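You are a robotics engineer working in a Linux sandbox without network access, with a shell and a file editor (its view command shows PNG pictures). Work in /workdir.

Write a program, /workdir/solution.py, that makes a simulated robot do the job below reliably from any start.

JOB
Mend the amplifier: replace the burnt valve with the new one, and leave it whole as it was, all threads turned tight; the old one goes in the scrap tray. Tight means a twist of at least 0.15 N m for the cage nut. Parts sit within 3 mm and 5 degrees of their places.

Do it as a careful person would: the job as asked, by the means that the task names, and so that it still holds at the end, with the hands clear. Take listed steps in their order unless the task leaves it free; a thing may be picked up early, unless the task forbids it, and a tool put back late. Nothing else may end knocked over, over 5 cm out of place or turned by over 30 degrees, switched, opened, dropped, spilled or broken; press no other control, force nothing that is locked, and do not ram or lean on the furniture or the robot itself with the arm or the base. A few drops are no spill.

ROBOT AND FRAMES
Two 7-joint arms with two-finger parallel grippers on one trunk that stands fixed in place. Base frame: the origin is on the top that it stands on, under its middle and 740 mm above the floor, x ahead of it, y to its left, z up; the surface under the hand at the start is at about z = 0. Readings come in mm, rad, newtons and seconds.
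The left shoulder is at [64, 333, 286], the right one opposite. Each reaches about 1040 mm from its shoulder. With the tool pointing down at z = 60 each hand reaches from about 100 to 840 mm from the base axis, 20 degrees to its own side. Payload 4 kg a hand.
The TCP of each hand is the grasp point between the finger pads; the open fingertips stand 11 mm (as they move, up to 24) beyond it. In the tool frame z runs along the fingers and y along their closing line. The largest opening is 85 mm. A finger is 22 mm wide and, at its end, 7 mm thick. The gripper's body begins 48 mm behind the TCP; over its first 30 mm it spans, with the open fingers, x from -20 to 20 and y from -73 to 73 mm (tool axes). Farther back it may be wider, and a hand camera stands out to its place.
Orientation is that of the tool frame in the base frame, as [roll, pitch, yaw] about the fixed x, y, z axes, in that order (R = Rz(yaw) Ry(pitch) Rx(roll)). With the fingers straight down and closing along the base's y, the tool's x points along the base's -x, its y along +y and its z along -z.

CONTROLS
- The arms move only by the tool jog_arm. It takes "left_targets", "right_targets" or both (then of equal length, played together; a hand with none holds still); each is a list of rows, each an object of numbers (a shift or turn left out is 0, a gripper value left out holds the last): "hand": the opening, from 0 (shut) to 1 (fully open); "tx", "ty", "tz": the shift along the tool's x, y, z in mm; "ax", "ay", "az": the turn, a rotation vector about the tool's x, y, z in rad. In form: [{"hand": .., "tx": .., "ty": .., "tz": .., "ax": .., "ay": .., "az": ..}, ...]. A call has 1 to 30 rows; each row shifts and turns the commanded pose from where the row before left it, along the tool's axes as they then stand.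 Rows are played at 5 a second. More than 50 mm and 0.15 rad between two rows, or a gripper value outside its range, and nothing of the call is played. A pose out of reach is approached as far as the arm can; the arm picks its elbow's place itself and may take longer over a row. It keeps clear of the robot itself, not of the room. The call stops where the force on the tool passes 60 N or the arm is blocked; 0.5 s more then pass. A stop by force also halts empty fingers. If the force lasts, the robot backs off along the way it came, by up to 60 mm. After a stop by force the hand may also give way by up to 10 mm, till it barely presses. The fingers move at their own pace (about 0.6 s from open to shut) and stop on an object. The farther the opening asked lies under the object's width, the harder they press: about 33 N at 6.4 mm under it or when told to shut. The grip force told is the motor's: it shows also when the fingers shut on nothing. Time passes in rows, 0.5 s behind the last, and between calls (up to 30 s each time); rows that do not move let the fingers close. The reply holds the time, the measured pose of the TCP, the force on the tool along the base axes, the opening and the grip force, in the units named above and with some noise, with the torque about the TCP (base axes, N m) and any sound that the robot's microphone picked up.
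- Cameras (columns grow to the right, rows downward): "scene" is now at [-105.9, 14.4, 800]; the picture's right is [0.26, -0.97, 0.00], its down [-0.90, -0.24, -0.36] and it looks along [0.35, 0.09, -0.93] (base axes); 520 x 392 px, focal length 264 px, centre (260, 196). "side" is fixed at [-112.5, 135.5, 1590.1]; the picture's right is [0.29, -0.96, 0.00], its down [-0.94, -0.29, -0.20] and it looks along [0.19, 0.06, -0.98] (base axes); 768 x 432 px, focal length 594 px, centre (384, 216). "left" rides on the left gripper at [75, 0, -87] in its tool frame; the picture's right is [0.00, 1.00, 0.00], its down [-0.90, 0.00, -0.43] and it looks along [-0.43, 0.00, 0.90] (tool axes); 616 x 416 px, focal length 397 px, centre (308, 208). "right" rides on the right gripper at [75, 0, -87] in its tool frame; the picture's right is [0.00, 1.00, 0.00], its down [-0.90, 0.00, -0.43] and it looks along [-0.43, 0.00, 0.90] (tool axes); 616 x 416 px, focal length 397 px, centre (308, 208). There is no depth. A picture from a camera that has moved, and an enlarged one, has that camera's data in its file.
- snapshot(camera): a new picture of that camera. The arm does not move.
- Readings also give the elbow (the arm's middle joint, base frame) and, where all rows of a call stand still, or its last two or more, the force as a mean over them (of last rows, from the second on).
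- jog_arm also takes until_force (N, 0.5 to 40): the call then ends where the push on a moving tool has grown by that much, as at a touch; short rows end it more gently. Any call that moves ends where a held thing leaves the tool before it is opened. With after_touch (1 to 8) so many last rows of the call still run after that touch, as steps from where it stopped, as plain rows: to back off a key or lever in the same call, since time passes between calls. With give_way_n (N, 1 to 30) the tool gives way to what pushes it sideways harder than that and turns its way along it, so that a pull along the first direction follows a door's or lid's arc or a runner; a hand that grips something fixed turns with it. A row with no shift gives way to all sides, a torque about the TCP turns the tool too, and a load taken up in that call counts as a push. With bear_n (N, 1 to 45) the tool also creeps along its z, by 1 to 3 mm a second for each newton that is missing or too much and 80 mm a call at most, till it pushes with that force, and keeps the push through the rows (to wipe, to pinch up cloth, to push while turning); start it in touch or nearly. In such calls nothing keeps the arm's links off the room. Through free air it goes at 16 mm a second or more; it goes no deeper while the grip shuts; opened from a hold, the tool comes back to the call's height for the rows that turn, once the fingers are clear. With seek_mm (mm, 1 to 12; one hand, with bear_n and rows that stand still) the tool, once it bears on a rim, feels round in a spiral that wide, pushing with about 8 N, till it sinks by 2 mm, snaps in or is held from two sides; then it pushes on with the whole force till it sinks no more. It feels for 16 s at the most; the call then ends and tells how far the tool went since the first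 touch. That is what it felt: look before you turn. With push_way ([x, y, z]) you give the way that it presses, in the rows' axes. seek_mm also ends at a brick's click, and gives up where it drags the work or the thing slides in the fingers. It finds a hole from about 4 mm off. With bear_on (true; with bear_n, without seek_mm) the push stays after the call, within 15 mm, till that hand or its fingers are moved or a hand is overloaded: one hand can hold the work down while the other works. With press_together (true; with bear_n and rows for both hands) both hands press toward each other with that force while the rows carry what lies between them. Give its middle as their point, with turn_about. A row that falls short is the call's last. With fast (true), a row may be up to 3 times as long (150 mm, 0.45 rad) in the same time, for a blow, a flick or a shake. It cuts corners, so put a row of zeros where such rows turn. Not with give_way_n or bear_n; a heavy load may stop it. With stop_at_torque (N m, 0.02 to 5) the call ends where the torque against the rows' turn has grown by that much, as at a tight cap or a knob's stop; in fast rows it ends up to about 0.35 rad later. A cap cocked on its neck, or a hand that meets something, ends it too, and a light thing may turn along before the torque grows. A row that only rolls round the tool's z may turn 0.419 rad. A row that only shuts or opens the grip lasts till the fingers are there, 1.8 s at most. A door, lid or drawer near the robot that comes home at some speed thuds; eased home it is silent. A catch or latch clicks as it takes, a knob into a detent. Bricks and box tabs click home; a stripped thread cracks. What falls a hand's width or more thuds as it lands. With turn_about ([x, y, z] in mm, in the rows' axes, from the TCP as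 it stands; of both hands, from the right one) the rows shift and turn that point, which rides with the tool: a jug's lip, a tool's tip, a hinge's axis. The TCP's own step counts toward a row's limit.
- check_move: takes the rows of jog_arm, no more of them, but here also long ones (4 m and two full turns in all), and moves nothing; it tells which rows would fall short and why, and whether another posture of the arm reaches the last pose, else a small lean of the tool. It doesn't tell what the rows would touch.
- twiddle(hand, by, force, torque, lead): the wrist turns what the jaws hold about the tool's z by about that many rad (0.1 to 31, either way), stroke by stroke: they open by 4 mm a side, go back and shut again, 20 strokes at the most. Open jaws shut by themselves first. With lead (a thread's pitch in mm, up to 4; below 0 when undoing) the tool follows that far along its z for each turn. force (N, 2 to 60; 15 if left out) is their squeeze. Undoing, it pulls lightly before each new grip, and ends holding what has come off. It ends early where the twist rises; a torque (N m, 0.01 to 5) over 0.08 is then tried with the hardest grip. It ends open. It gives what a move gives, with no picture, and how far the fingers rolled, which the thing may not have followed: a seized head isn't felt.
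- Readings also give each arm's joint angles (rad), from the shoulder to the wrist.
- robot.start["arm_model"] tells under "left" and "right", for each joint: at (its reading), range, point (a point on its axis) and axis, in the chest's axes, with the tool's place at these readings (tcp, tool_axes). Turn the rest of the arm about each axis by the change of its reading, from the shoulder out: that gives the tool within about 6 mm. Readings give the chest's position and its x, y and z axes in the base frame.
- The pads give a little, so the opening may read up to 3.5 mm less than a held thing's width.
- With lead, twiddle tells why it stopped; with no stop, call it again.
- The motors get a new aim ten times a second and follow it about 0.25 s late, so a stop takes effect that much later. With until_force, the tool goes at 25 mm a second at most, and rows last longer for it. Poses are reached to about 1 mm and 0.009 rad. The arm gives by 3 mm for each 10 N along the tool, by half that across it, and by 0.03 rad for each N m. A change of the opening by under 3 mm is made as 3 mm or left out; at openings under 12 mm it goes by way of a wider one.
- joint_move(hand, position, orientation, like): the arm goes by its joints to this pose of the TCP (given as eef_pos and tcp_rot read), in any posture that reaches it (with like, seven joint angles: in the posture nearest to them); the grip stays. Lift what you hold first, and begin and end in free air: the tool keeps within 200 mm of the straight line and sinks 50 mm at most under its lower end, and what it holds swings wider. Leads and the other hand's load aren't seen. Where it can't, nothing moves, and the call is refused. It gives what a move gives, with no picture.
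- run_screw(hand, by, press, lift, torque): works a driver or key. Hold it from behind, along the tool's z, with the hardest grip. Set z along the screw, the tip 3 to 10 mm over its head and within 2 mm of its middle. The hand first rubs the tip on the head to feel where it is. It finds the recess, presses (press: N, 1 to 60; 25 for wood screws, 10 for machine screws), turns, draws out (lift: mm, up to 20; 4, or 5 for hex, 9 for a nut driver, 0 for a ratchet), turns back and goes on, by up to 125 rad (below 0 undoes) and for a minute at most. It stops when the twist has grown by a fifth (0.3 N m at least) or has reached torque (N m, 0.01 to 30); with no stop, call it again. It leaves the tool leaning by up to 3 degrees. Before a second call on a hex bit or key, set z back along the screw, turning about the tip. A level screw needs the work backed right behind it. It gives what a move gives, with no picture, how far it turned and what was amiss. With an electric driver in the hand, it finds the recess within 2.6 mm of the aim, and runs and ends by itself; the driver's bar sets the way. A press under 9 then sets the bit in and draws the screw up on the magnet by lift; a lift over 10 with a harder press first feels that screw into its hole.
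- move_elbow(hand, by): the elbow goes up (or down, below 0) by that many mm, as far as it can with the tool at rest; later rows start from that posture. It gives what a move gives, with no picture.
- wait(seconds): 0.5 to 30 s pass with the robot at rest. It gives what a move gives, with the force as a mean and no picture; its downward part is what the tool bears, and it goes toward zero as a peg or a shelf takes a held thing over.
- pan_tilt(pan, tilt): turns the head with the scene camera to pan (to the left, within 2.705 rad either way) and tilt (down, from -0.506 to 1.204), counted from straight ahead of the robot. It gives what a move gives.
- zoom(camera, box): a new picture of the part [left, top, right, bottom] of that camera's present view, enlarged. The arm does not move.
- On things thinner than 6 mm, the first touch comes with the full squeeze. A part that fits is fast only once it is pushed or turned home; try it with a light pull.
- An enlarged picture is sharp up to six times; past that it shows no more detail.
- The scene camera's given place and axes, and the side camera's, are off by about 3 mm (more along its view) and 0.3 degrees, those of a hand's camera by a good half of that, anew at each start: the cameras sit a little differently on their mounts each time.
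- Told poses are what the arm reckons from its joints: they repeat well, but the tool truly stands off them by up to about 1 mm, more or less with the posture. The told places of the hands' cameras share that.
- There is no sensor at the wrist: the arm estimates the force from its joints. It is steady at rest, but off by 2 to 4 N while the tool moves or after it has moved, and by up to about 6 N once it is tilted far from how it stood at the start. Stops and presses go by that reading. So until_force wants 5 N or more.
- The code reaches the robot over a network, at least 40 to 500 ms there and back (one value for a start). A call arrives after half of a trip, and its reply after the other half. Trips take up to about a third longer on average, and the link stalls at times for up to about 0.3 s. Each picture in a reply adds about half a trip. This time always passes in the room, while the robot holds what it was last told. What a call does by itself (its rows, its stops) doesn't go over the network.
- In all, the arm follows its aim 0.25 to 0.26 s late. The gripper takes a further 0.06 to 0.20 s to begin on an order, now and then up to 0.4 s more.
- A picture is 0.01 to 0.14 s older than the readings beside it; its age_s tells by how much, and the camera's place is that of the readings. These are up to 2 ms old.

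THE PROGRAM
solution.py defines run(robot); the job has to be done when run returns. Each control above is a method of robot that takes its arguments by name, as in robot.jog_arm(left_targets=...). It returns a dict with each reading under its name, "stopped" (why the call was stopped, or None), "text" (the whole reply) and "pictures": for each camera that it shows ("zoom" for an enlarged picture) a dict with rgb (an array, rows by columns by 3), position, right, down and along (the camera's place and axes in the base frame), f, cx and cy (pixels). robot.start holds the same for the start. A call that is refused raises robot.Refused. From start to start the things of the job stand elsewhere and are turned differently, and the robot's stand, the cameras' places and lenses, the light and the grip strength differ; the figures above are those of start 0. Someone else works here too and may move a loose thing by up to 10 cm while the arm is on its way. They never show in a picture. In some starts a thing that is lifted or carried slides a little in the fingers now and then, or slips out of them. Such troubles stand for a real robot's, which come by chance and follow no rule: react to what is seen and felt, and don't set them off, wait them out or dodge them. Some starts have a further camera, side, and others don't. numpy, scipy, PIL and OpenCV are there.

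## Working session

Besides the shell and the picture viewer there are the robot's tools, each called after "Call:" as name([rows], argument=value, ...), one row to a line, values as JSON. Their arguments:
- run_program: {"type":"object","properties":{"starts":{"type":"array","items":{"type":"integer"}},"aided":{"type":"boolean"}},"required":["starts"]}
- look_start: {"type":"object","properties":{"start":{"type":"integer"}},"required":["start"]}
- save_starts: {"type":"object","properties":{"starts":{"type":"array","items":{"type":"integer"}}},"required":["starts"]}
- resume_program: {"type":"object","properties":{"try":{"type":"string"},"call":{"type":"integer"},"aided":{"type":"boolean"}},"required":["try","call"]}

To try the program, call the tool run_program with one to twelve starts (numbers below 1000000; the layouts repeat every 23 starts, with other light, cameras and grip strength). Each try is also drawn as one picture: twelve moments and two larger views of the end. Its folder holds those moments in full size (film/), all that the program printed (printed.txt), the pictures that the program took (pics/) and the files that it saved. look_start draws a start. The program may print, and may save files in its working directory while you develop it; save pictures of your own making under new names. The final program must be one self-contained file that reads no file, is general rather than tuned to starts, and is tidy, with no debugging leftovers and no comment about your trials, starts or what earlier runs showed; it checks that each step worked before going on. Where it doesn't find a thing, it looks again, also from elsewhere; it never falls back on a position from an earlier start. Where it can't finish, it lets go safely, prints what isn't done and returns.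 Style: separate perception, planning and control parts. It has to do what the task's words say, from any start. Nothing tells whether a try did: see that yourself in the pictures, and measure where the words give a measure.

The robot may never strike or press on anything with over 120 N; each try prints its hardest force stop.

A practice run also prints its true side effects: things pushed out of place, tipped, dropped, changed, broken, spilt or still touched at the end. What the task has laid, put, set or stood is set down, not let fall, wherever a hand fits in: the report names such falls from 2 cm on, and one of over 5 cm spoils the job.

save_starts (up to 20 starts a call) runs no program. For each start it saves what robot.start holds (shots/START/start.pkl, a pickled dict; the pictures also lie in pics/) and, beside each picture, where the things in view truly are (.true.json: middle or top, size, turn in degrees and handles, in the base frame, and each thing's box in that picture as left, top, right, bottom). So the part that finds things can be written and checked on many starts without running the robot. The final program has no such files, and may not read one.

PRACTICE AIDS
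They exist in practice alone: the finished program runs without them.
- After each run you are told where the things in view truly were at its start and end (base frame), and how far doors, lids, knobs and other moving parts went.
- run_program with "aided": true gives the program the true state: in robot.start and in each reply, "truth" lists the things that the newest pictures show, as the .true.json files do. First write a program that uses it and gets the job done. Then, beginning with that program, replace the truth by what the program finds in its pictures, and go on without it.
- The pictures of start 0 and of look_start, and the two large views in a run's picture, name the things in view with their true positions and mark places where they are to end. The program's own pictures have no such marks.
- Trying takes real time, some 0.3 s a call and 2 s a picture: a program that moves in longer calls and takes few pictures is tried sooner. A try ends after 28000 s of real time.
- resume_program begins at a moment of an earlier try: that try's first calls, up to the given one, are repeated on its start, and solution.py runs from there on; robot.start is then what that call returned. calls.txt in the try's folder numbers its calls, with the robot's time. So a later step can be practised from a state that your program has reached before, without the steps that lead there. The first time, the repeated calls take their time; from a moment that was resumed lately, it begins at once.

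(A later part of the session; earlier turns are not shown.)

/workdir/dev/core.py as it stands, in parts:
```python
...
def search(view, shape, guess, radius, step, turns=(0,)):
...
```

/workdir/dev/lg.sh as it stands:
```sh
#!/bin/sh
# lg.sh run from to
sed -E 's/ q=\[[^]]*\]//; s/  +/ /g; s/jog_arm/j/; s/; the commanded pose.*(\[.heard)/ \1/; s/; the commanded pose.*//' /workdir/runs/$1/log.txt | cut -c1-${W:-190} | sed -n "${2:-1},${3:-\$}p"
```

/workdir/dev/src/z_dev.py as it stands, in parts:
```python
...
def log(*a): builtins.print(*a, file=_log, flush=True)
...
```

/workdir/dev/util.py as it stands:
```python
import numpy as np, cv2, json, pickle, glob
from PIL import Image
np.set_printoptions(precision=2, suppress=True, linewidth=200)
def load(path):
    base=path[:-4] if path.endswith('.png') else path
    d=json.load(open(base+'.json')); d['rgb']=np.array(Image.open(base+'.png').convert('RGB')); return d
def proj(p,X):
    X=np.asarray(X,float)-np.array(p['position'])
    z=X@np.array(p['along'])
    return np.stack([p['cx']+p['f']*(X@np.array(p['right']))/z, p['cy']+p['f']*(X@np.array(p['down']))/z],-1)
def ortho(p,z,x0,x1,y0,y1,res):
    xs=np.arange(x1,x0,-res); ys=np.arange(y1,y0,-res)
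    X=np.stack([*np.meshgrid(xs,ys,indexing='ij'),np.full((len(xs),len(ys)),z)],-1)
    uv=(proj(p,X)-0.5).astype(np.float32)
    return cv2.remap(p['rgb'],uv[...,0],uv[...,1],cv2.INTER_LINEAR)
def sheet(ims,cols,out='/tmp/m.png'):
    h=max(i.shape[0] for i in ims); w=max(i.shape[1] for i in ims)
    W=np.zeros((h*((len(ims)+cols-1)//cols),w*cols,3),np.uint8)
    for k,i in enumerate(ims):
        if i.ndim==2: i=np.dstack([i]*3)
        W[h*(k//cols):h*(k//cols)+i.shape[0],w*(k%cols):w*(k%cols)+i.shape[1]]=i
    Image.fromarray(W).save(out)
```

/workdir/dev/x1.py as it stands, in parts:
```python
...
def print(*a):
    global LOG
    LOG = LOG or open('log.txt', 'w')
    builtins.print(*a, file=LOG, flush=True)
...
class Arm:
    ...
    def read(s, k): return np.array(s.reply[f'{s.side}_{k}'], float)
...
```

Call:
run_program(starts=[41,42,43,44,45,46,47,48,49,50,51,52], aided=true)

```text
start 41: the program ran to its end; ended at 1181 s after 525 calls; force stops 0; side effects: none; picture: runs/039_start41/film.png
truly, at the start (base frame, mm): amplifier chassis middle [195.0, 115.0, 94.0], turned -92.0 degrees; valve cage middle [152.0, 117.0, 128.0], turned -92.0 degrees; new valve middle [260.0, -88.0, 55.0], turned -164.0 degrees; cage nut middle [155.0, 213.0, 184.0], turned -92.0 degrees; cage nut middle [148.0, 21.0, 184.0], turned -92.0 degrees; scrap tray top [75.0, -159.0, 2.0], turned -78.0 degrees; valve stand middle [269.0, -117.0, 11.0], turned -74.0 degrees; amplifier leaflet middle [451.0, 576.0, 133.0], turned -91.0 degrees
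truly, at the end (base frame, mm): amplifier chassis middle [195.0, 115.0, 94.0], turned -92.0 degrees; valve cage middle [152.0, 117.0, 127.0], turned -92.0 degrees; new valve middle [151.0, 89.0, 102.0], turned -166.0 degrees; cage nut middle [155.0, 213.0, 183.0], turned 71.0 degrees; cage nut middle [148.0, 21.0, 183.0], turned -2.0 degrees; burnt valve middle [82.0, -159.0, 19.0], turned -112.0 degrees; scrap tray top [75.0, -159.0, 2.0], turned -78.0 degrees; valve stand middle [269.0, -117.0, 11.0], turned -74.0 degrees; scrap tray middle [75.0, -159.0, 18.0], turned -78.0 degrees; amplifier leaflet middle [451.0, 576.0, 133.0], turned -91.0 degrees
The amplifier is mended.

start 42: the program ran to its end; ended at 462 s after 173 calls; force stops 0; side effects: none; picture: runs/039_start42/film.png
truly, at the start (base frame, mm): amplifier chassis middle [202.0, 85.0, 94.0], turned -114.0 degrees; valve cage middle [162.0, 102.0, 128.0], turned -114.0 degrees; new valve middle [246.0, -141.0, 55.0], turned 164.0 degrees; cage nut middle [201.0, 190.0, 184.0], turned -114.0 degrees; cage nut middle [124.0, 14.0, 184.0], turned -114.0 degrees; scrap tray top [31.0, -180.0, 2.0], turned -84.0 degrees; valve stand middle [238.0, -170.0, 11.0], turned -106.0 degrees
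truly, at the end (base frame, mm): amplifier chassis middle [202.0, 85.0, 94.0], turned -114.0 degrees; valve clamp middle [162.0, 102.0, 154.0], turned -114.0 degrees; valve cage middle [508.0, -25.0, 34.0], turned -86.0 degrees; good valve middle [174.0, 128.0, 102.0], turned -114.0 degrees; new valve middle [246.0, -141.0, 55.0], turned 164.0 degrees; clamp cap middle [188.0, 161.0, 155.0], turned -114.0 degrees; clamp cap middle [137.0, 43.0, 155.0], turned -114.0 degrees; cage nut middle [365.0, -199.0, 8.0], turned 92.0 degrees; cage nut middle [475.0, -249.0, 8.0], turned -16.0 degrees; burnt valve middle [151.0, 76.0, 102.0], turned -114.0 degrees; scrap tray top [31.0, -180.0, 2.0], turned -84.0 degrees; valve stand middle [238.0, -170.0, 11.0], turned -106.0 degrees; scrap tray middle [31.0, -180.0, 18.0], turned -84.0 degrees; amplifier leaflet middle [458.0, 508.0, 133.0], turned -99.0 degrees
Stopped: the cage was not found. Not done: take off a cage; take off a clamp cap; take off a clamp cap; take off a clamp; put the burnt valve in the scrap tray; plug in the new valve; put back a clamp; put back a clamp cap; put back a clamp cap; put back a cage; put back a cage nut; put back a cage nut.

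start 43: the program ran to its end; ended at 1107 s after 487 calls; force stops 0; side effects: none; picture: runs/039_start43/film.png
truly, at the start (base frame, mm): amplifier chassis middle [177.0, 113.0, 94.0], turned -90.0 degrees; valve cage middle [134.0, 114.0, 128.0], turned -90.0 degrees; new valve middle [377.0, -50.0, 55.0], turned 149.0 degrees; cage nut middle [134.0, 210.0, 184.0], turned -90.0 degrees; cage nut middle [133.0, 18.0, 184.0], turned -90.0 degrees; scrap tray top [74.0, -174.0, 2.0], turned -94.0 degrees; valve stand middle [361.0, -76.0, 11.0], turned -121.0 degrees
truly, at the end (base frame, mm): amplifier chassis middle [177.0, 113.0, 94.0], turned -90.0 degrees; valve cage middle [134.0, 113.0, 128.0], turned -90.0 degrees; new valve middle [134.0, 86.0, 102.0], turned 149.0 degrees; cage nut middle [134.0, 210.0, 183.0], turned 100.0 degrees; cage nut middle [134.0, 18.0, 183.0], turned 3.0 degrees; burnt valve middle [77.0, -174.0, 19.0], turned -113.0 degrees; scrap tray top [74.0, -174.0, 2.0], turned -94.0 degrees; valve stand middle [361.0, -76.0, 11.0], turned -121.0 degrees; scrap tray middle [74.0, -174.0, 18.0], turned -94.0 degrees; amplifier leaflet middle [453.0, 528.0, 133.0], turned -90.0 degrees
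The amplifier is mended.

start 44: the program ran to its end; ended at 1142 s after 479 calls; force stops 0; side effects: none; picture: runs/039_start44/film.png
truly, at the start (base frame, mm): amplifier chassis middle [192.0, 120.0, 94.0], turned -73.0 degrees; valve cage middle [151.0, 107.0, 128.0], turned -73.0 degrees; new valve middle [179.0, -135.0, 55.0], turned -170.0 degrees; cage nut middle [123.0, 198.0, 184.0], turned -73.0 degrees; cage nut middle [180.0, 15.0, 184.0], turned -73.0 degrees; scrap tray top [61.0, -152.0, 2.0], turned -91.0 degrees; valve stand middle [184.0, -165.0, 11.0], turned -80.0 degrees
truly, at the end (base frame, mm): amplifier chassis middle [192.0, 120.0, 94.0], turned -73.0 degrees; valve cage middle [151.0, 108.0, 128.0], turned -72.0 degrees; new valve middle [160.0, 80.0, 102.0], turned -151.0 degrees; cage nut middle [123.0, 198.0, 183.0], turned 93.0 degrees; cage nut middle [180.0, 15.0, 183.0], turned 23.0 degrees; burnt valve middle [63.0, -150.0, 19.0], turned -53.0 degrees; scrap tray top [61.0, -152.0, 2.0], turned -91.0 degrees; valve stand middle [184.0, -165.0, 11.0], turned -80.0 degrees; scrap tray middle [61.0, -152.0, 18.0], turned -91.0 degrees; amplifier leaflet middle [452.0, 480.0, 133.0], turned -94.0 degrees
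The amplifier is mended.

start 45: the program ran to its end; ended at 1085 s after 500 calls; force stops 0; side effects: none; picture: runs/039_start45/film.png
truly, at the start (base frame, mm): amplifier chassis middle [214.0, 108.0, 94.0], turned -107.0 degrees; valve cage middle [173.0, 120.0, 128.0], turned -107.0 degrees; new valve middle [285.0, -131.0, 55.0], turned -176.0 degrees; cage nut middle [201.0, 212.0, 184.0], turned -107.0 degrees; cage nut middle [145.0, 28.0, 184.0], turned -107.0 degrees; scrap tray top [90.0, -175.0, 2.0], turned -87.0 degrees; valve stand middle [287.0, -161.0, 11.0], turned -86.0 degrees
truly, at the end (base frame, mm): amplifier chassis middle [214.0, 108.0, 94.0], turned -107.0 degrees; valve cage middle [173.0, 121.0, 128.0], turned -106.0 degrees; new valve middle [165.0, 93.0, 102.0], turned 168.0 degrees; cage nut middle [200.0, 212.0, 183.0], turned 59.0 degrees; cage nut middle [145.0, 28.0, 184.0], turned -46.0 degrees; burnt valve middle [91.0, -175.0, 19.0], turned -114.0 degrees; scrap tray top [90.0, -175.0, 2.0], turned -87.0 degrees; valve stand middle [287.0, -161.0, 11.0], turned -86.0 degrees; scrap tray middle [90.0, -175.0, 18.0], turned -87.0 degrees; amplifier leaflet middle [464.0, 467.0, 133.0], turned -89.0 degrees
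The amplifier is mended.

start 46: the program ran to its end; ended at 751 s after 321 calls; force stops 0; side effects: none; picture: runs/039_start46/film.png
truly, at the start (base frame, mm): amplifier chassis middle [186.0, 109.0, 94.0], turned -88.0 degrees; valve cage middle [143.0, 107.0, 128.0], turned -88.0 degrees; new valve middle [175.0, -76.0, 55.0], turned -180.0 degrees; cage nut middle [140.0, 203.0, 184.0], turned -88.0 degrees; cage nut middle [146.0, 11.0, 184.0], turned -88.0 degrees; scrap tray top [30.0, -151.0, 2.0], turned -95.0 degrees; amplifier leaflet middle [426.0, 497.0, 133.0], turned -105.0 degrees
truly, at the end (base frame, mm): amplifier chassis middle [186.0, 109.0, 94.0], turned -88.0 degrees; valve clamp middle [401.0, -330.0, 11.0], turned -90.0 degrees; valve cage middle [486.0, -31.0, 73.0], turned -90.0 degrees; good valve middle [142.0, 135.0, 102.0], turned -88.0 degrees; new valve middle [83.0, 0.0, 15.0], turned -1.0 degrees; clamp cap middle [331.0, -260.0, 9.0], turned -72.0 degrees; clamp cap middle [471.0, -315.0, 9.0], turned -90.0 degrees; cage nut middle [365.0, -199.0, 8.0], turned 127.0 degrees; cage nut middle [476.0, -249.0, 8.0], turned 17.0 degrees; burnt valve middle [32.0, -148.0, 19.0], turned -109.0 degrees; scrap tray top [30.0, -151.0, 2.0], turned -95.0 degrees; valve stand middle [174.0, -106.0, 11.0], turned -90.0 degrees; amplifier leaflet middle [426.0, 497.0, 133.0], turned -105.0 degrees; scrap tray middle [30.0, -151.0, 18.0], turned -95.0 degrees
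Stopped: the valve does not snap in. Not done: plug in the new valve; put back a clamp; put back a clamp cap; put back a clamp cap; put back a cage; put back a cage nut; put back a cage nut.

start 47: the program ran to its end; ended at 963 s after 481 calls; force stops 0; side effects: none; picture: runs/039_start47/film.png
truly, at the start (base frame, mm): amplifier chassis middle [240.0, 167.0, 94.0], turned -93.0 degrees; valve cage middle [197.0, 170.0, 128.0], turned -93.0 degrees; new valve middle [244.0, -89.0, 55.0], turned -171.0 degrees; cage nut middle [203.0, 266.0, 184.0], turned -93.0 degrees; cage nut middle [192.0, 74.0, 184.0], turned -93.0 degrees; scrap tray top [56.0, -156.0, 2.0], turned -108.0 degrees; amplifier leaflet middle [498.0, 432.0, 133.0], turned -95.0 degrees
truly, at the end (base frame, mm): amplifier chassis middle [240.0, 167.0, 94.0], turned -93.0 degrees; valve cage middle [198.0, 170.0, 127.0], turned -93.0 degrees; new valve middle [196.0, 142.0, 102.0], turned -173.0 degrees; cage nut middle [203.0, 266.0, 183.0], turned 73.0 degrees; cage nut middle [192.0, 74.0, 183.0], turned -5.0 degrees; burnt valve middle [59.0, -154.0, 19.0], turned -114.0 degrees; scrap tray top [56.0, -156.0, 2.0], turned -108.0 degrees; valve stand middle [249.0, -118.0, 11.0], turned -81.0 degrees; scrap tray middle [56.0, -156.0, 18.0], turned -108.0 degrees
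The amplifier is mended.

start 48: the program ran to its end; ended at 1026 s after 515 calls; force stops 0; side effects: none; picture: runs/039_start48/film.png
truly, at the start (base frame, mm): amplifier chassis middle [229.0, 157.0, 94.0], turned -97.0 degrees; valve cage middle [186.0, 162.0, 128.0], turned -97.0 degrees; new valve middle [313.0, -66.0, 55.0], turned 156.0 degrees; cage nut middle [197.0, 257.0, 184.0], turned -97.0 degrees; cage nut middle [175.0, 67.0, 184.0], turned -97.0 degrees; scrap tray top [137.0, -133.0, 2.0], turned -67.0 degrees
truly, at the end (base frame, mm): amplifier chassis middle [229.0, 157.0, 94.0], turned -97.0 degrees; valve cage middle [187.0, 162.0, 127.0], turned -97.0 degrees; new valve middle [183.0, 134.0, 102.0], turned 149.0 degrees; cage nut middle [197.0, 257.0, 183.0], turned 65.0 degrees; cage nut middle [175.0, 67.0, 183.0], turned -4.0 degrees; burnt valve middle [139.0, -130.0, 19.0], turned -115.0 degrees; scrap tray top [137.0, -133.0, 2.0], turned -67.0 degrees; valve stand middle [301.0, -93.0, 11.0], turned -114.0 degrees; scrap tray middle [137.0, -133.0, 18.0], turned -67.0 degrees; amplifier leaflet middle [490.0, 528.0, 133.0], turned -91.0 degrees
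The amplifier is mended.

start 49: the program ran to its end; ended at 1004 s after 467 calls; force stops 0; side effects: none; picture: runs/039_start49/film.png
truly, at the start (base frame, mm): amplifier chassis middle [219.0, 158.0, 94.0], turned -91.0 degrees; valve cage middle [176.0, 158.0, 128.0], turned -91.0 degrees; new valve middle [317.0, -95.0, 55.0], turned -150.0 degrees; cage nut middle [177.0, 254.0, 184.0], turned -91.0 degrees; cage nut middle [174.0, 62.0, 184.0], turned -91.0 degrees; scrap tray top [154.0, -98.0, 2.0], turned -108.0 degrees; amplifier leaflet middle [481.0, 378.0, 133.0], turned -100.0 degrees
truly, at the end (base frame, mm): amplifier chassis middle [219.0, 158.0, 94.0], turned -91.0 degrees; valve cage middle [176.0, 160.0, 127.0], turned -91.0 degrees; new valve middle [175.0, 131.0, 102.0], turned -151.0 degrees; cage nut middle [177.0, 254.0, 183.0], turned 76.0 degrees; cage nut middle [174.0, 63.0, 183.0], turned -2.0 degrees; burnt valve middle [155.0, -92.0, 19.0], turned -126.0 degrees; scrap tray top [154.0, -98.0, 2.0], turned -108.0 degrees; valve stand middle [332.0, -121.0, 11.0], turned -60.0 degrees; scrap tray middle [154.0, -98.0, 18.0], turned -108.0 degrees
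The amplifier is mended.

start 50: the program ran to its end; ended at 980 s after 494 calls; force stops 0; side effects: none; picture: runs/039_start50/film.png
truly, at the start (base frame, mm): amplifier chassis middle [236.0, 142.0, 94.0], turned -86.0 degrees; valve cage middle [193.0, 139.0, 128.0], turned -86.0 degrees; good valve middle [191.0, 167.0, 102.0], turned -86.0 degrees; new valve middle [208.0, -51.0, 55.0], turned -142.0 degrees; cage nut middle [186.0, 235.0, 184.0], turned -86.0 degrees; cage nut middle [200.0, 43.0, 184.0], turned -86.0 degrees; burnt valve middle [195.0, 111.0, 102.0], turned -86.0 degrees; scrap tray top [40.0, -165.0, 2.0], turned -66.0 degrees; valve stand middle [226.0, -74.0, 11.0], turned -52.0 degrees
truly, at the end (base frame, mm): amplifier chassis middle [236.0, 142.0, 94.0], turned -86.0 degrees; valve cage middle [193.0, 140.0, 127.0], turned -86.0 degrees; good valve middle [191.0, 167.0, 102.0], turned -86.0 degrees; new valve middle [195.0, 111.0, 102.0], turned -108.0 degrees; cage nut middle [186.0, 235.0, 183.0], turned 81.0 degrees; cage nut middle [200.0, 43.0, 183.0], turned 0.0 degrees; burnt valve middle [41.0, -162.0, 19.0], turned -115.0 degrees; scrap tray top [40.0, -165.0, 2.0], turned -66.0 degrees; valve stand middle [226.0, -74.0, 11.0], turned -52.0 degrees; scrap tray middle [40.0, -165.0, 18.0], turned -66.0 degrees; amplifier leaflet middle [479.0, 481.0, 133.0], turned -89.0 degrees
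The amplifier is mended.

start 51: the program ran to its end; ended at 1130 s after 494 calls; force stops 0; side effects: none; picture: runs/039_start51/film.png
truly, at the start (base frame, mm): amplifier chassis middle [249.0, 149.0, 94.0], turned -102.0 degrees; valve cage middle [207.0, 158.0, 128.0], turned -102.0 degrees; new valve middle [260.0, -56.0, 55.0], turned -159.0 degrees; cage nut middle [227.0, 252.0, 184.0], turned -102.0 degrees; cage nut middle [187.0, 64.0, 184.0], turned -102.0 degrees; scrap tray top [72.0, -178.0, 2.0], turned -101.0 degrees; amplifier leaflet middle [500.0, 464.0, 133.0], turned -91.0 degrees; valve stand middle [270.0, -84.0, 11.0], turned -69.0 degrees
truly, at the end (base frame, mm): amplifier chassis middle [249.0, 149.0, 94.0], turned -102.0 degrees; valve cage middle [206.0, 158.0, 128.0], turned -102.0 degrees; new valve middle [201.0, 131.0, 102.0], turned -170.0 degrees; cage nut middle [227.0, 252.0, 184.0], turned 30.0 degrees; cage nut middle [187.0, 64.0, 183.0], turned -46.0 degrees; burnt valve middle [62.0, -172.0, 19.0], turned -111.0 degrees; scrap tray top [72.0, -178.0, 2.0], turned -101.0 degrees; valve stand middle [270.0, -84.0, 11.0], turned -69.0 degrees; scrap tray middle [72.0, -178.0, 18.0], turned -101.0 degrees
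The amplifier is mended.

start 52: the program ran to its end; ended at 977 s after 459 calls; force stops 0; side effects: none; picture: runs/039_start52/film.png
truly, at the start (base frame, mm): amplifier chassis middle [236.0, 134.0, 94.0], turned -68.0 degrees; valve cage middle [196.0, 118.0, 128.0], turned -68.0 degrees; new valve middle [271.0, -79.0, 55.0], turned 152.0 degrees; cage nut middle [160.0, 207.0, 184.0], turned -68.0 degrees; cage nut middle [232.0, 29.0, 184.0], turned -68.0 degrees; scrap tray top [64.0, -166.0, 2.0], turned -59.0 degrees; valve stand middle [257.0, -105.0, 11.0], turned -118.0 degrees
truly, at the end (base frame, mm): amplifier chassis middle [236.0, 134.0, 94.0], turned -68.0 degrees; valve cage middle [195.0, 118.0, 127.0], turned -68.0 degrees; new valve middle [206.0, 92.0, 102.0], turned 174.0 degrees; cage nut middle [160.0, 207.0, 183.0], turned 109.0 degrees; cage nut middle [232.0, 29.0, 183.0], turned 21.0 degrees; burnt valve middle [70.0, -165.0, 19.0], turned -114.0 degrees; scrap tray top [64.0, -166.0, 2.0], turned -59.0 degrees; valve stand middle [257.0, -105.0, 11.0], turned -118.0 degrees; scrap tray middle [64.0, -166.0, 18.0], turned -59.0 degrees; amplifier leaflet middle [465.0, 556.0, 133.0], turned -77.0 degrees
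The amplifier is mended.
```

```bash
cd /workdir/dev; cat > slips.sh <<'EOF'
#!/bin/sh
cd /workdir/runs; for d in $1*; do [ -f $d/log.txt ] || continue; awk -v d=$d '/^CALL (take_off|put_in|scrap|unscrew|pull_out|pick_up|enter|set_down|lay_in)/{last=$2" "$3" "$4} /held thing left/{print d, last, $2, $3, $4, $5, $6,$7,$8,$9}' $d/log.txt; done | cut -c1-110
EOF
chmod +x slips.sh; ./slips.sh 039; W=220 ./lg.sh 039_start42 | grep -v check_move | grep -B12 -A8 "held thing left" | tail -40;  W=220 ./lg.sh 039_start46 | grep -v check_move | sed -n '/CALL put_in/,$p' | head -75
```

```text
039_start42 set_down (<cage [162.4 [339.1] jog_arm 21 p=[445.1 -13.6 224.5] F=[ 0.5
 #118 [326.1] j 3 p=[162.5 102. 205.5] F=[ 0.1 0.2 -0.9] Mz=-0.07 w=40.1 g=0.0 
 #119 [327.4] j 3 p=[162.6 101.9 205.4] F=[ 0.9 0.5 -1.3] Mz=-0.07 w=40.1 g=0.1 
CALL take_hold (<cage [162.4 102.2 55. 66.3] lean=0>, 8.80)
 #120 [328.6] j 1 p=[162.4 102. 205.3] F=[ 0.5 0.9 -1.3] Mz=-0.09 w=8.9 g=34.4 
RET take_hold True held=[162.4 102.2 55. 66.3] lever=[ 0.2 -0.6 150.3]
 #121 [329.8] j 3 p=[162.6 101.9 206. ] F=[ 0.6 0.4 -4.1] Mz=-0.08 w=8.9 g=34.9 
 #122 [331.1] j 3 p=[162.4 101.8 209.1] F=[ 1. 1. -4.6] Mz=-0.1 w=8.9 g=35.0 
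 #123 [332.3] j 3 p=[162.5 101.9 212.1] F=[-0.1 2.3 -4.5] Mz=-0.12 w=8.9 g=34.4 
 #124 [333.6] j 3 p=[162.4 102. 215.3] F=[ 0.1 -0.1 -4.8] Mz=-0.15 w=8.9 g=34.9 
 #125 [335.2] j 5 p=[162.3 102. 239.7] F=[ 0.7 0.6 -3.7] Mz=-0.1 w=8.9 g=35.0 
RET pull_out held=[162.3 102.2 89.4 66.3] lever=[ 0.2 -0.6 150.3]
CALL set_down (<cage [162.4 102.2 55. 66.3] lean=0>)
 #126 [339.1] j 21 p=[445.1 -13.6 224.5] F=[ 0.5 1.1 -0.5] Mz=-0.16 w=0.0 g=27.0 stopped in row 17 (right hand): the held thing left the tool ['heard: thud']
 #127 [340.3] wait 0['seconds'] p=[444.9 -13.6 224.4] F=[ 0.6 1.3 -1.6] Mz=-0.16 w=0.0 g=27.5 
RAISE set_down Dropped 
CALL note_drop (<cage [162.4 102.2 55. 66.3] lean=0>)
CALL pick_up (<cage [444.9 -14. 0. 86.7] lean=None>)
CALL find (<cage [444.9 -14. 0. 86.7] lean=None>)
CALL identify (<cage [444.9 -14. 0. 86.7] lean=None>)
 #129 [342.1] j 5 p=[445.2 -13.7 240.2] F=[-0.5 1. -0.8] Mz=-0.13 w=85.2 g=0.1 
 #130 snapshot {'camera': 'right'} pic 17
CALL put_in (<valve [173.8 -77.2 10. -0. ] lean=0>)
CALL pick_up (<valve [173.8 -77.2 10. -0. ] lean=0>)
CALL find (<valve [173.8 -77.2 10. -0. ] lean=0>)
 #221 [595.7] j 12 p=[174.1 -77. 173.5] F=[1.9 0. 0.4] Mz=-0.05 w=85.2 g=0.1 
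 #222 snapshot {'camera': 'right'} pic 39
FIT locate pic39 valve_shape (12, 0) d=[ 0.2 -0.3 -0. 0. ] -> [174.1 -77.5 10. -0. ] s=0.98 truth-fit=[ 0.9 1.5 -0. ] tilt 0
CALL reach_for (<valve [174.1 -77.5 10. -0. ] lean=0>, ())
 #224 [599.5] j 7 p=[173.8 -77.4 117.8] F=[ 0.4 0.8 -0.5] Mz=0.04 w=46.4 g=0.0 
RET reach_for Grasp[75. 0. 29. 46. 25.9 0. 0. 11.6] 
 #225 snapshot {'camera': 'right'} pic 40
FIT locate pic40 valve_shape (12, 0) d=[-0.3 -0.3 0. -0. ] -> [173.7 -77.9 10. -0. ] s=0.95 truth-fit=[ 1.3 1.9 -0. ] tilt 0
 #226 [601.7] j 3 p=[173.7 -77.3 113.2] F=[ 0.7 1.4 -0.4] Mz=0.06 w=46.4 g=0.1 
 #227 [603.1] j 3 p=[173.7 -77.3 113.2] F=[ 0.8 1.2 -0.4] Mz=0.07 w=46.4 g=0.1 
 #228 [604.6] j 3 p=[173.6 -78.2 113.3] F=[ 1.6 1.1 -0.1] Mz=0.03 w=46.4 g=0.0 
 #229 [606.9] j 7['until_force'] p=[173.8 -78.2 82.5] F=[1.1 1.4 0.3] Mz=0.07 w=46.4 g=0.0 
 #230 snapshot {'camera': 'right'} pic 41
FIT locate pic41 valve_shape (3, 0) d=[ 0.3 0.1 -0. 0. ] -> [174. -77.8 10. -0. ] s=0.83 truth-fit=[ 1. 1.8 -0. ] tilt 0
CALL take_hold (<valve [174. -77.8 10. -0. ] lean=0>, 29)
 #231 [609.0] j 1 p=[173.7 -78. 82.8] F=[1.6 1.6 0.7] Mz=0.07 w=29.2 g=39.0 
RET take_hold True held=[174. -77.8 10. -0. ] lever=[ 0.2 0.3 17.8]
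 #232 snapshot {'camera': 'right'} pic 42
FIT locate pic42 valve_shape (3, 0) d=[-0.8 0.2 -0. 0. ] -> [173.2 -77.6 10. 0. ] s=0.92 truth-fit=[0.8 1.6 0. ] tilt 1
 #233 [611.6] j 5 p=[173.4 -78.6 112.9] F=[ 0.1 1. -1. ] Mz=-0.12 w=29.2 g=38.9 
RET pick_up held=[172.9 -78.2 40.1 0. ] lever=[ 0.2 -0.5 17.8]
CALL enter (<valve [173.2 -77.6 10. 0. ] lean=0>)
 #234 [615.4] j 15 p=[143.4 79. 218. ] F=[0.1 1.4 1. ] Mz=0.08 w=29.2 g=38.3 
 #235 snapshot {'camera': 'right'} pic 43
FIT locate pic43 chassis_shape (8, 2) d=[-0.1 -0.5 -0. 0.1] -> [142.4 106.6 -0. 91.9] s=0.81 
FIT locate_height pic43 valve_shape (12, 4) d=[ 0. 0.1 -0.4 -0. ] -> [143. 79.4 144.8 16.6] s=0.73 truth-fit=[0. 1.6 1.2] tilt 1
FIT locate pic43 socket_shape (3) d=[ 0.1 -0.4 0. -0. ] -> [143.6 78.7 57. 91.8] s=1.00 
 #236 [617.5] j 3 p=[143.5 79. 218.1] F=[0.1 1.5 1. ] Mz=0.08 w=29.2 g=38.6 
 #237 [619.0] j 3 p=[144.5 77.7 217.9] F=[0.4 1.6 0.1] Mz=-0.01 w=29.2 g=38.9 
 #238 [620.4] j 3 p=[144.5 78.8 218.6] F=[-1. 0.7 -1.8] Mz=-0.05 w=29.2 g=38.4 
 #239 [624.1] j 14['until_force'] p=[144.1 78.5 151.4] F=[-0.3 -0.2 -0.2] Mz=0.08 w=28.8 g=39.1 
 #240 [625.6] j 3 p=[144.1 78.6 156.7] F=[ 0.3 1.2 -2.7] Mz=-0.09 w=28.8 g=38.7 
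 #241 [628.5] j 16['until_force'] p=[143.8 78.8 141.4] F=[0.1 1.6 2.2] Mz=0.15 w=28.8 g=38.4 stopped in row 10 (right hand): the force on the tool changed by as much as was asked
 #242 snapshot {'camera': 'right'} pic 44
FIT locate_height pic44 valve_shape (12, 4) d=[-0. 0. -0.3 -0. ] -> [143.3 79.2 67.9 16.6] s=0.83 truth-fit=[-0.3 1.8 1.1] tilt 1
RET enter True held=[143.3 79.2 67.9 16.6] lever=[ 0.3 -0.5 18.5]
CALL press ()
 #243 [630.6] j 3 p=[143.8 78.9 141.4] F=[0. 1.3 4.4] Mz=0.17 w=28.8 g=38.4 
 #244 [632.1] j 3 p=[144.1 79.1 141.3] F=[-1.5 2.5 7.4] Mz=0.08 w=28.8 g=38.3 
 #245 [633.6] j 3 p=[144.1 79. 141.3] F=[-1.5 2.3 9.8] Mz=0.09 w=28.8 g=39.1 
 #246 [635.0] j 3 p=[144.3 79. 141.3] F=[-2. 1.6 14.3] Mz=0.11 w=28.8 g=39.1 
 #247 [636.4] j 3 p=[144.1 79.1 141.3] F=[-1. 0.7 16.6] Mz=0.09 w=28.8 g=38.6 
 #248 [637.9] j 3 p=[144.2 79.2 141.3] F=[-1.1 -0.3 20.9] Mz=0.09 w=28.8 g=38.8 
 #249 [639.3] j 3 p=[144.3 78.9 141.3] F=[-1.6 0.9 21.8] Mz=0.04 w=28.8 g=38.7 
 #250 [640.8] j 3 p=[144.2 79.2 141.3] F=[ 0.1 0.7 27.8] Mz=0.08 w=28.8 g=38.1 
 #251 [642.2] j 3 p=[144.4 79.3 141.3] F=[ 0.1 0.1 30. ] Mz=0.07 w=28.8 g=39.1 
 #252 [643.7] j 3 p=[144.5 79.2 141.3] F=[-1.3 -0.6 34.5] Mz=0.06 w=28.8 g=38.5 
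 #253 [645.1] j 3 p=[144.4 79.4 141.2] F=[-0.3 -0.8 36.7] Mz=0.06 w=28.8 g=38.8 
 #254 [646.6] j 3 p=[144.6 79.9 141. ] F=[-0.1 -2.1 38.7] Mz=-0.02 w=28.8 g=38.2 
 #255 [648.0] j 3 p=[144.6 80.2 140.7] F=[ 0. -1.5 41.8] Mz=0.0 w=28.8 g=38.7 
 #256 [649.4] j 3 p=[144.1 80.6 139.9] F=[ 2. -1.7 41.4] Mz=0.04 w=28.8 g=38.8 
 #257 [650.8] j 3 p=[144.2 77.5 134.2] F=[ 2.8 -1.2 33.7] Mz=0.05 w=28.8 g=39.1 
 #258 [652.2] j 3 p=[143.9 78.1 133.8] F=[ 2.9 -2.2 36.5] Mz=0.1 w=29.2 g=39.0 
 #259 [653.7] j 3 p=[144.3 78.8 133. ] F=[ 3. -2. 36.6] Mz=0.03 w=29.2 g=38.7 
 #260 [655.1] j 3 p=[144.1 79.5 130.3] F=[ 3.9 -0.2 34.7] Mz=0.04 w=29.2 g=38.8 
 #261 [656.6] j 3 p=[144.2 79.5 130.3] F=[ 3.6 -0.5 36.9] Mz=0.06 w=29.2 g=38.4 
 #262 [658.0] j 3 p=[144. 77.6 127.3] F=[ 5.3 -2.4 34.4] Mz=0.02 w=29.2 g=39.5 
 #263 [659.4] j 3 p=[144.2 77.9 127.3] F=[ 4.2 -5.6 37.7] Mz=0.01 w=29.2 g=38.2 
 #264 [660.9] j 3 p=[143.8 79.3 124.2] F=[ 4. -2.7 33.8] Mz=0.08 w=28.8 g=38.7 
 #265 [662.4] j 3 p=[143.7 79.2 124.2] F=[ 4.5 -2.5 36. ] Mz=0.08 w=28.8 g=38.8 
 #266 [663.8] j 3 p=[143.8 79.2 124.1] F=[ 4. -3.3 40.6] Mz=0.08 w=28.8 g=38.8 
 #267 [665.3] j 3 p=[144.2 79.4 122.9] F=[ 4.1 -2.5 41.1] Mz=0.05 w=28.8 g=38.3 
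 #268 [666.7] j 3 p=[143.9 79.3 122. ] F=[ 3.7 -1.4 42.6] Mz=0.06 w=28.8 g=39.2 
 #269 [668.2] j 3 p=[144. 79.3 121.8] F=[ 3.5 -1.7 45.2] Mz=0.07 w=28.8 g=38.4 
 #270 [669.6] j 3 p=[144. 79.3 121.7] F=[ 3.2 -2. 47.9] Mz=0.08 w=28.8 g=39.2 
 #271 [671.0] j 3 p=[144. 79.4 121.5] F=[ 3. -2.8 50.1] Mz=0.08 w=28.8 g=38.8 
RET press False held=[143.5 80.2 48. 16.8] lever=[ 0.3 -0.5 18.5]
 #272 [673.6] j 9 p=[142.4 78.4 121.2] F=[ 5.6 2.2 18.3] Mz=-0.07 w=28.8 g=38.6 
 #273 [675.4] j 5 p=[143.3 77.3 118.4] F=[5. 6.3 1.9] Mz=0.14 w=28.8 g=38.8 
 #274 [677.2] j 1 p=[143.5 77.4 118.5] F=[-1.3 0.2 -0.8] Mz=0.07 w=41.6 g=0.1 
 #275 [679.0] j 5 p=[138.4 73.7 151.3] F=[-0.1 0.7 -2.1] Mz=-0.09 w=41.6 g=0.1 
CALL push_home (<valve [173.2 -77.6 10. 0. ] lean=0>)
```

```bash
cd /workdir/runs; for d in 027_* 037_* 039_*; do awk -v d=$d '/^CALL put_in \(<valve|CALL plug/{on=1} on&&/locate_height.*valve_shape/{l=$0} on&&/RET enter/{sub(/.*-> /,"",l); printf "%s %s | ", d, l; n=0; e=1} e&&/jog_arm/{n++; last=$0} e&&/RET press/{sub(/.*p=/,"",last); sub(/Mz.*/,"",last); print n, last, $3; exit}' $d/log.txt; done | sed 's/  */ /g' | cut -c1-150; cd ../dev; W=200 ./lg.sh 039_start46 | tail -14
```

```text
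027_start28 [202.3 130.9 63.5 98.1] s=0.85 truth-fit=[-0.3 1.1 -0.5] tilt 1 | 11 [202. 131.4 130.9] F=[-2.4 -3.1 19.3] True
027_start29 [205.9 92.9 68. 113.5] s=0.93 truth-fit=[ 0.1 -0.9 -1. ] tilt 0 | 11 [205.7 93.3 130.4] F=[ 1. -4.8 16.4] True
027_start30 [136.8 44.9 65.7 53. ] s=0.98 truth-fit=[0.2 2.1 0.3] tilt 0 | 10 [136.8 45. 130.2] F=[-2.4 -2.8 15. ] True
027_start31 [135.6 93.2 63.8 89.1] s=0.93 truth-fit=[-0.6 0.8 0.2] tilt 0 | 10 [135.2 93.5 130.3] F=[-3.1 -2.6 13.5] True
027_start32 [156.6 106.6 66.3 89.3] s=0.98 truth-fit=[ 0.4 0.4 -0.3] tilt 0 | 10 [156.2 106.2 130.4] F=[-0.1 -2.5 11.4] True
027_start33 [172.3 102.2 65.5 76.7] s=0.97 truth-fit=[0.7 0.8 0.5] tilt 0 | 10 [173. 102.2 130.1] F=[-2.2 -1.8 14.8] True
027_start34 [144.9 109.6 66.6 69.3] s=0.97 truth-fit=[0.1 0.4 0.4] tilt 0 | 11 [145.7 109.8 129.6] F=[ 0.4 -3.2 15.8] True
027_start36 [166.6 62.4 65. 147. ] s=0.92 truth-fit=[-0.6 0.6 -1. ] tilt 0 | 10 [165.7 61.5 130. ] F=[ 0.4 -0.8 16.9] True
027_start38 [161.1 49.2 63.3 107.6] s=0.90 truth-fit=[-0.1 0.8 0.7] tilt 0 | 10 [161.2 49.5 130.4] F=[-2. 0.2 14.5] True
027_start39 [132.6 51.2 66.7 129.6] s=0.53 truth-fit=[-0.6 -0.2 -0.7] tilt 1 | 9 [132. 51.2 130.3] F=[-0.9 -1.8 12.4] True
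037_start24 [196.2 141.5 65.8 96. ] s=0.90 truth-fit=[-0.2 0.5 0.2] tilt 0 | 11 [195.7 142.1 129.6] F=[ 1.6 -1.7 12.4] True
037_start29 [205.6 93.2 66.9 83.8] s=0.95 truth-fit=[ 0.4 -1.2 -0.9] tilt 1 | 11 [205.3 93.8 130.2] F=[ 0.8 -2.4 17.4] True
037_start31 [135.5 93.6 66.3 87.1] s=0.88 truth-fit=[-0.5 0.4 -0.3] tilt 0 | 10 [135.7 93.9 129.8] F=[-2.2 0.1 14.9] True
037_start32 [156.7 106.6 66. 88.8] s=0.88 truth-fit=[ 0.3 0.4 -0. ] tilt 0 | 10 [156.3 107.5 130.7] F=[-0.3 -4.5 13.3] True
037_start33 [173.1 102.8 66.7 73.5] s=0.77 truth-fit=[-0.1 0.2 -0.7] tilt 1 | 11 [173.2 102.9 133.6] F=[-1.2 -4.5 18.1] True
037_start35 [157.6 39.5 65.2 100.2] s=0.90 truth-fit=[0.4 1.5 0.8] tilt 0 | 10 [157.5 39.5 129.7] F=[ 1.8 -2.4 12.4] True
037_start36 [166.6 62.2 66. 116.4] s=0.78 truth-fit=[-0.6 1.8 -0. ] tilt 1 | 11 [166.2 63.1 130.2] F=[-0.9 1.3 19.6] True
037_start37 [154.7 114.7 67.3 76.5] s=0.87 truth-fit=[-0.7 0.3 -0.3] tilt 0 | 11 [154.1 114.7 129.7] F=[ 0. -3.7 15.5] True
037_start40 [163.7 85.4 66.6 62.8] s=0.92 truth-fit=[ 0.3 1.6 -0.6] tilt 0 | 11 [164. 86.4 130.4] F=[-2. -0.2 15.9] True
039_start41 [152.4 87.6 65.7 104.1] s=0.75 truth-fit=[-1.4 1.4 0.3] tilt 1 | 11 [151.8 88.1 130. ] F=[-1.5 -4.4 15.4] True
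039_start43 [133.1 85. 65.4 58.7] s=0.77 truth-fit=[ 0.9 1. -0.4] tilt 0 | 10 [133.8 86.2 130.2] F=[-0.4 -0.8 13.9] True
039_start44 [159.9 79.5 65.9 117.9] s=0.93 truth-fit=[0.1 0.5 0.1] tilt 0 | 10 [159.9 79.6 130.2] F=[-2.3 -3.7 13.9] True
039_start45 [164.4 91.2 63.6 77.8] s=0.80 truth-fit=[0.6 1.8 0.4] tilt 0 | 10 [164.3 91.4 130. ] F=[-2.4 -2.2 11. ] True
039_start46 [143.3 79.2 67.9 16.6] s=0.83 truth-fit=[-0.3 1.8 1.1] tilt 1 | 29 [144. 79.4 121.5] F=[ 3. -2.8 50.1] False
039_start47 [196.7 140.9 66.8 96.7] s=0.93 truth-fit=[-0.7 1.1 -0.8] tilt 1 | 11 [196.2 141.1 130.6] F=[-0.3 -2.3 16.1] True
039_start48 [183.5 133.6 65.8 58.9] s=0.92 truth-fit=[-0.5 0.4 0.2] tilt 0 | 11 [183.5 133.1 130.1] F=[-0.7 -4.3 12.6] True
039_start49 [175.1 131.5 67.1 118.9] s=0.92 truth-fit=[-0.1 -0.5 -1.1] tilt 1 | 11 [175. 132.1 130.1] F=[-0.2 -1.4 13.2] True
039_start50 [194.5 110.5 66.4 161.7] s=0.97 truth-fit=[ 0.5 0.5 -0.4] tilt 0 | 11 [195.1 110.9 130.6] F=[-1.5 -3.1 16. ] True
039_start51 [201.8 130.1 66.2 99.2] s=0.85 truth-fit=[0.2 0.9 0.8] tilt 0 | 12 [202. 131.3 130.3] F=[-1.8 0.2 13.6] True
039_start52 [205.9 90.7 66.2 84. ] s=0.87 truth-fit=[ 0.1 1.3 -0.2] tilt 1 | 10 [206.4 91.5 130.2] F=[-1.3 -3.6 14.9] True
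 #313 [736.1] j 3 p=[143.7 79.2 115. ] F=[ 0.5 0.9 -0.3] Mz=0.17 w=0.0 g=28.7 
 #314 [737.7] j 3 p=[143.8 79.1 113.8] F=[0.6 0.7 1.3] Mz=0.11 w=0.0 g=28.7 
 #315 [739.1] j 3 p=[143.9 79.2 111.9] F=[0.1 0.8 1.2] Mz=0.13 w=0.0 g=29.2 
 #316 [740.5] j 3 p=[143.6 79.1 111. ] F=[1.4 1.5 0.7] Mz=0.1 w=0.0 g=28.7 
 #317 [742.0] j 3 p=[143.6 79.2 109. ] F=[2.4 2.3 0.9] Mz=0.17 w=0.0 g=28.6 
 #318 [743.4] j 3 p=[143.7 78.7 107.6] F=[0.7 1.4 0. ] Mz=0.05 w=0.0 g=29.2 
 #319 [744.8] j 3 p=[143.7 78.9 106. ] F=[0.7 0.6 0. ] Mz=0.12 w=0.0 g=29.1 
RET press False 
 #320 [747.5] j 9 p=[143.6 78.7 141.3] F=[ 1.2 1.4 -1.7] Mz=-0.14 w=0.0 g=29.5 
RAISE push_home Unfinished the valve does not snap in
RAISE put_in Unfinished the valve does not snap in
CALL withdraw ()
 #321 [751.3] j 15 p=[ 300.3 -150.8 328.6] F=[-1.3 2.4 -2.3] Mz=0.06 w=85.2 g=0.1 
END 751.3 mount [ 0.4 -0.2 1.6] [0.1 0.2 0.1] amp [142.6 107.1 0. 91.8]
```

```bash
cd /workdir/dev; python3 -c "
from util import *
a=[load(f'../runs/039_start46/s{n:03d}')['rgb'] for n in (43,44)]
b=[load(f'../runs/039_start42/s{n:03d}')['rgb'] for n in (17,18)]
sheet(a+b,2)"
```

```text
(no output)
```

View /tmp/m.png

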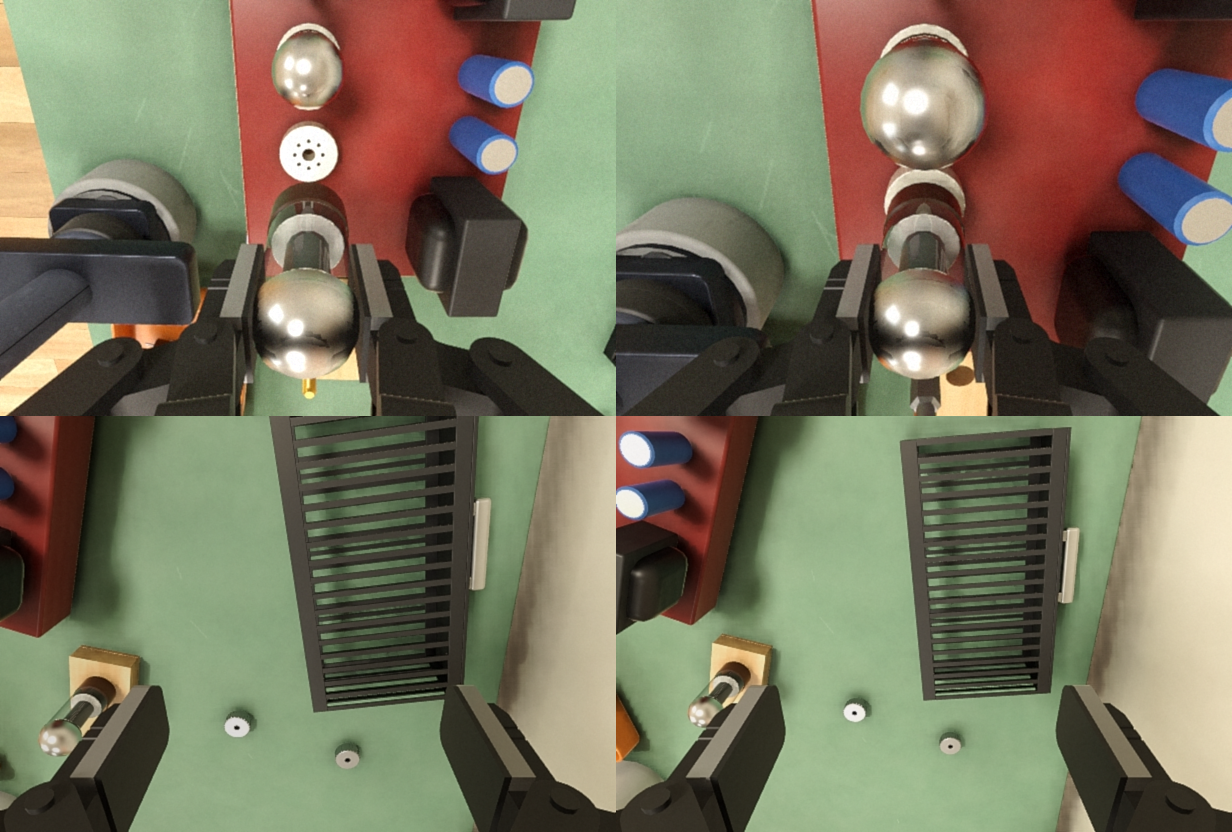

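```bash
cd /workdir/runs; cat > /tmp/prof.py <<'EOF'
import re,glob,sys
for d in sorted(glob.glob('03[79]_*')):
    L=open(d+'/log.txt').read().split('\n')
    try: i=next(k for k,l in enumerate(L) if l.startswith('CALL put_in (<'+sys.argv[1]))
    except StopIteration: continue
    j=next(k for k in range(i,len(L)) if L[k].startswith('RET enter'))
    e=next(k for k in range(j,len(L)) if L[k].startswith('RET press'))
    t=max(k for k in range(i,j) if 'jog_arm' in L[k])
    out=[]
    for l in [L[t]]+L[j:e]:
        m=re.search(r'p=\[([^\]]*)\] F=\[([^\]]*)\]',l)
        if m: out.append('%.1f/%.0f'%(float(m[1].split()[2]),float(m[2].split()[2])))
    print(d[4:],' '.join(out[:14]))
EOF
python3 /tmp/prof.py valve; python3 /tmp/prof.py "clamp cap" | head -8
```

```text
start24 138.5/1 138.7/3 138.4/6 137.9/8 135.6/5 135.6/7 135.4/8 134.9/12 134.5/14 134.1/16 133.8/18 129.6/12
start29 138.7/1 138.9/4 138.8/6 137.9/8 135.9/7 135.5/10 135.0/12 134.7/14 134.7/16 134.2/18 133.7/19 130.2/17
start31 139.5/3 138.6/5 138.3/7 136.3/6 136.1/8 135.5/10 135.0/13 134.8/15 134.1/18 134.0/19 129.8/15
start32 139.9/-0 139.9/1 139.4/5 137.0/4 136.8/6 136.6/9 136.2/10 135.7/14 135.4/15 134.7/18 130.7/13
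start33 142.8/2 143.0/4 142.7/6 142.0/8 139.8/8 139.3/8 138.8/12 138.4/13 138.2/17 137.7/20 137.3/21 133.6/18
start35 138.4/-1 138.5/2 137.7/5 136.2/4 135.7/7 135.2/10 134.9/11 134.4/13 133.9/15 133.4/18 129.7/12
start36 139.3/3 139.3/5 138.5/8 138.1/10 136.1/9 135.6/12 135.2/14 134.8/16 134.1/19 134.0/20 133.7/22 130.2/20
start37 139.4/2 138.9/5 138.3/7 137.6/9 135.6/8 135.5/10 135.3/12 135.0/14 134.6/16 133.7/18 133.6/20 129.7/16
start40 139.5/1 139.5/4 139.0/6 138.3/8 136.0/6 135.7/10 135.4/12 135.0/14 134.7/15 134.4/18 133.9/19 130.4/16
start41 139.3/1 139.5/4 138.9/5 138.3/7 136.1/7 135.6/10 135.4/12 134.9/14 134.5/16 134.2/18 134.1/20 130.0/15
start43 138.5/0 138.5/3 138.3/6 136.4/4 136.0/6 135.5/8 135.1/11 134.7/14 134.3/16 133.8/19 130.2/14
start44 139.0/1 139.1/3 138.7/5 138.0/6 135.8/6 135.5/9 135.4/11 134.9/14 134.3/16 133.9/18 130.2/14
start45 137.4/-5 137.6/-1 137.6/1 136.3/4 135.8/7 135.6/8 135.4/11 134.7/13 134.3/15 134.3/17 130.0/11
start46 141.4/2 141.4/4 141.3/7 141.3/10 141.3/14 141.3/17 141.3/21 141.3/22 141.3/28 141.3/30 141.3/34 141.2/37 141.0/39 140.7/42
start47 139.8/2 139.7/5 139.2/6 138.5/9 136.5/8 136.5/10 136.0/13 135.4/14 134.9/16 134.7/19 134.4/20 130.6/16
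start48 138.8/-2 138.9/0 138.6/3 137.8/5 135.8/4 135.8/6 135.6/8 134.8/11 134.4/12 134.3/15 133.9/16 130.1/13
start49 139.0/1 139.1/3 139.0/5 138.0/7 137.7/8 135.8/8 135.5/10 135.3/11 135.0/13 134.3/16 134.0/18 130.1/13
start50 139.8/1 139.9/4 139.3/7 138.7/9 136.9/8 136.6/10 136.3/12 135.9/14 135.1/17 135.0/18 134.6/21 130.6/16
start51 140.0/-0 139.6/3 139.1/4 138.9/6 136.5/5 136.3/8 136.1/9 135.5/11 135.2/12 134.8/14 134.3/16 134.1/18 130.3/14
start52 139.3/3 139.1/7 138.4/9 137.8/11 135.9/8 135.8/10 135.4/12 134.7/16 134.3/18 133.8/21 130.2/15
start24 174.0/2 173.9/4 173.9/7 173.9/9 173.8/12 173.8/13 173.8/16 173.7/17 173.7/20 172.4/20
start29 174.7/2 174.7/4 174.6/7 174.5/9 174.5/11 174.4/13 173.5/16
start31 174.3/2 174.3/4 174.2/7 174.2/9 174.2/12 174.1/13 174.1/17 174.1/18 174.0/22 174.0/23 172.6/24
start32 175.6/-0 175.6/2 175.6/5 175.6/6 175.4/9 175.4/11 175.4/14 175.4/15 175.3/18 175.3/20 175.2/23 175.1/25 174.0/26
start33 174.7/2 174.7/4 174.6/8 174.6/9 174.5/12 174.5/14 174.4/17 173.4/17
start35 173.8/0 173.8/1 173.7/5 173.7/6 173.6/10 173.6/12 173.5/16 172.6/17
start37 174.3/2 174.2/4 174.2/8 174.1/9 174.1/12 174.0/14 173.4/17
start40 175.1/2 175.1/4 175.1/7 175.1/9 175.0/12 175.0/14 175.0/17 174.9/18 174.9/22 174.8/23 174.1/26 173.4/26 172.0/26 170.6/25
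```

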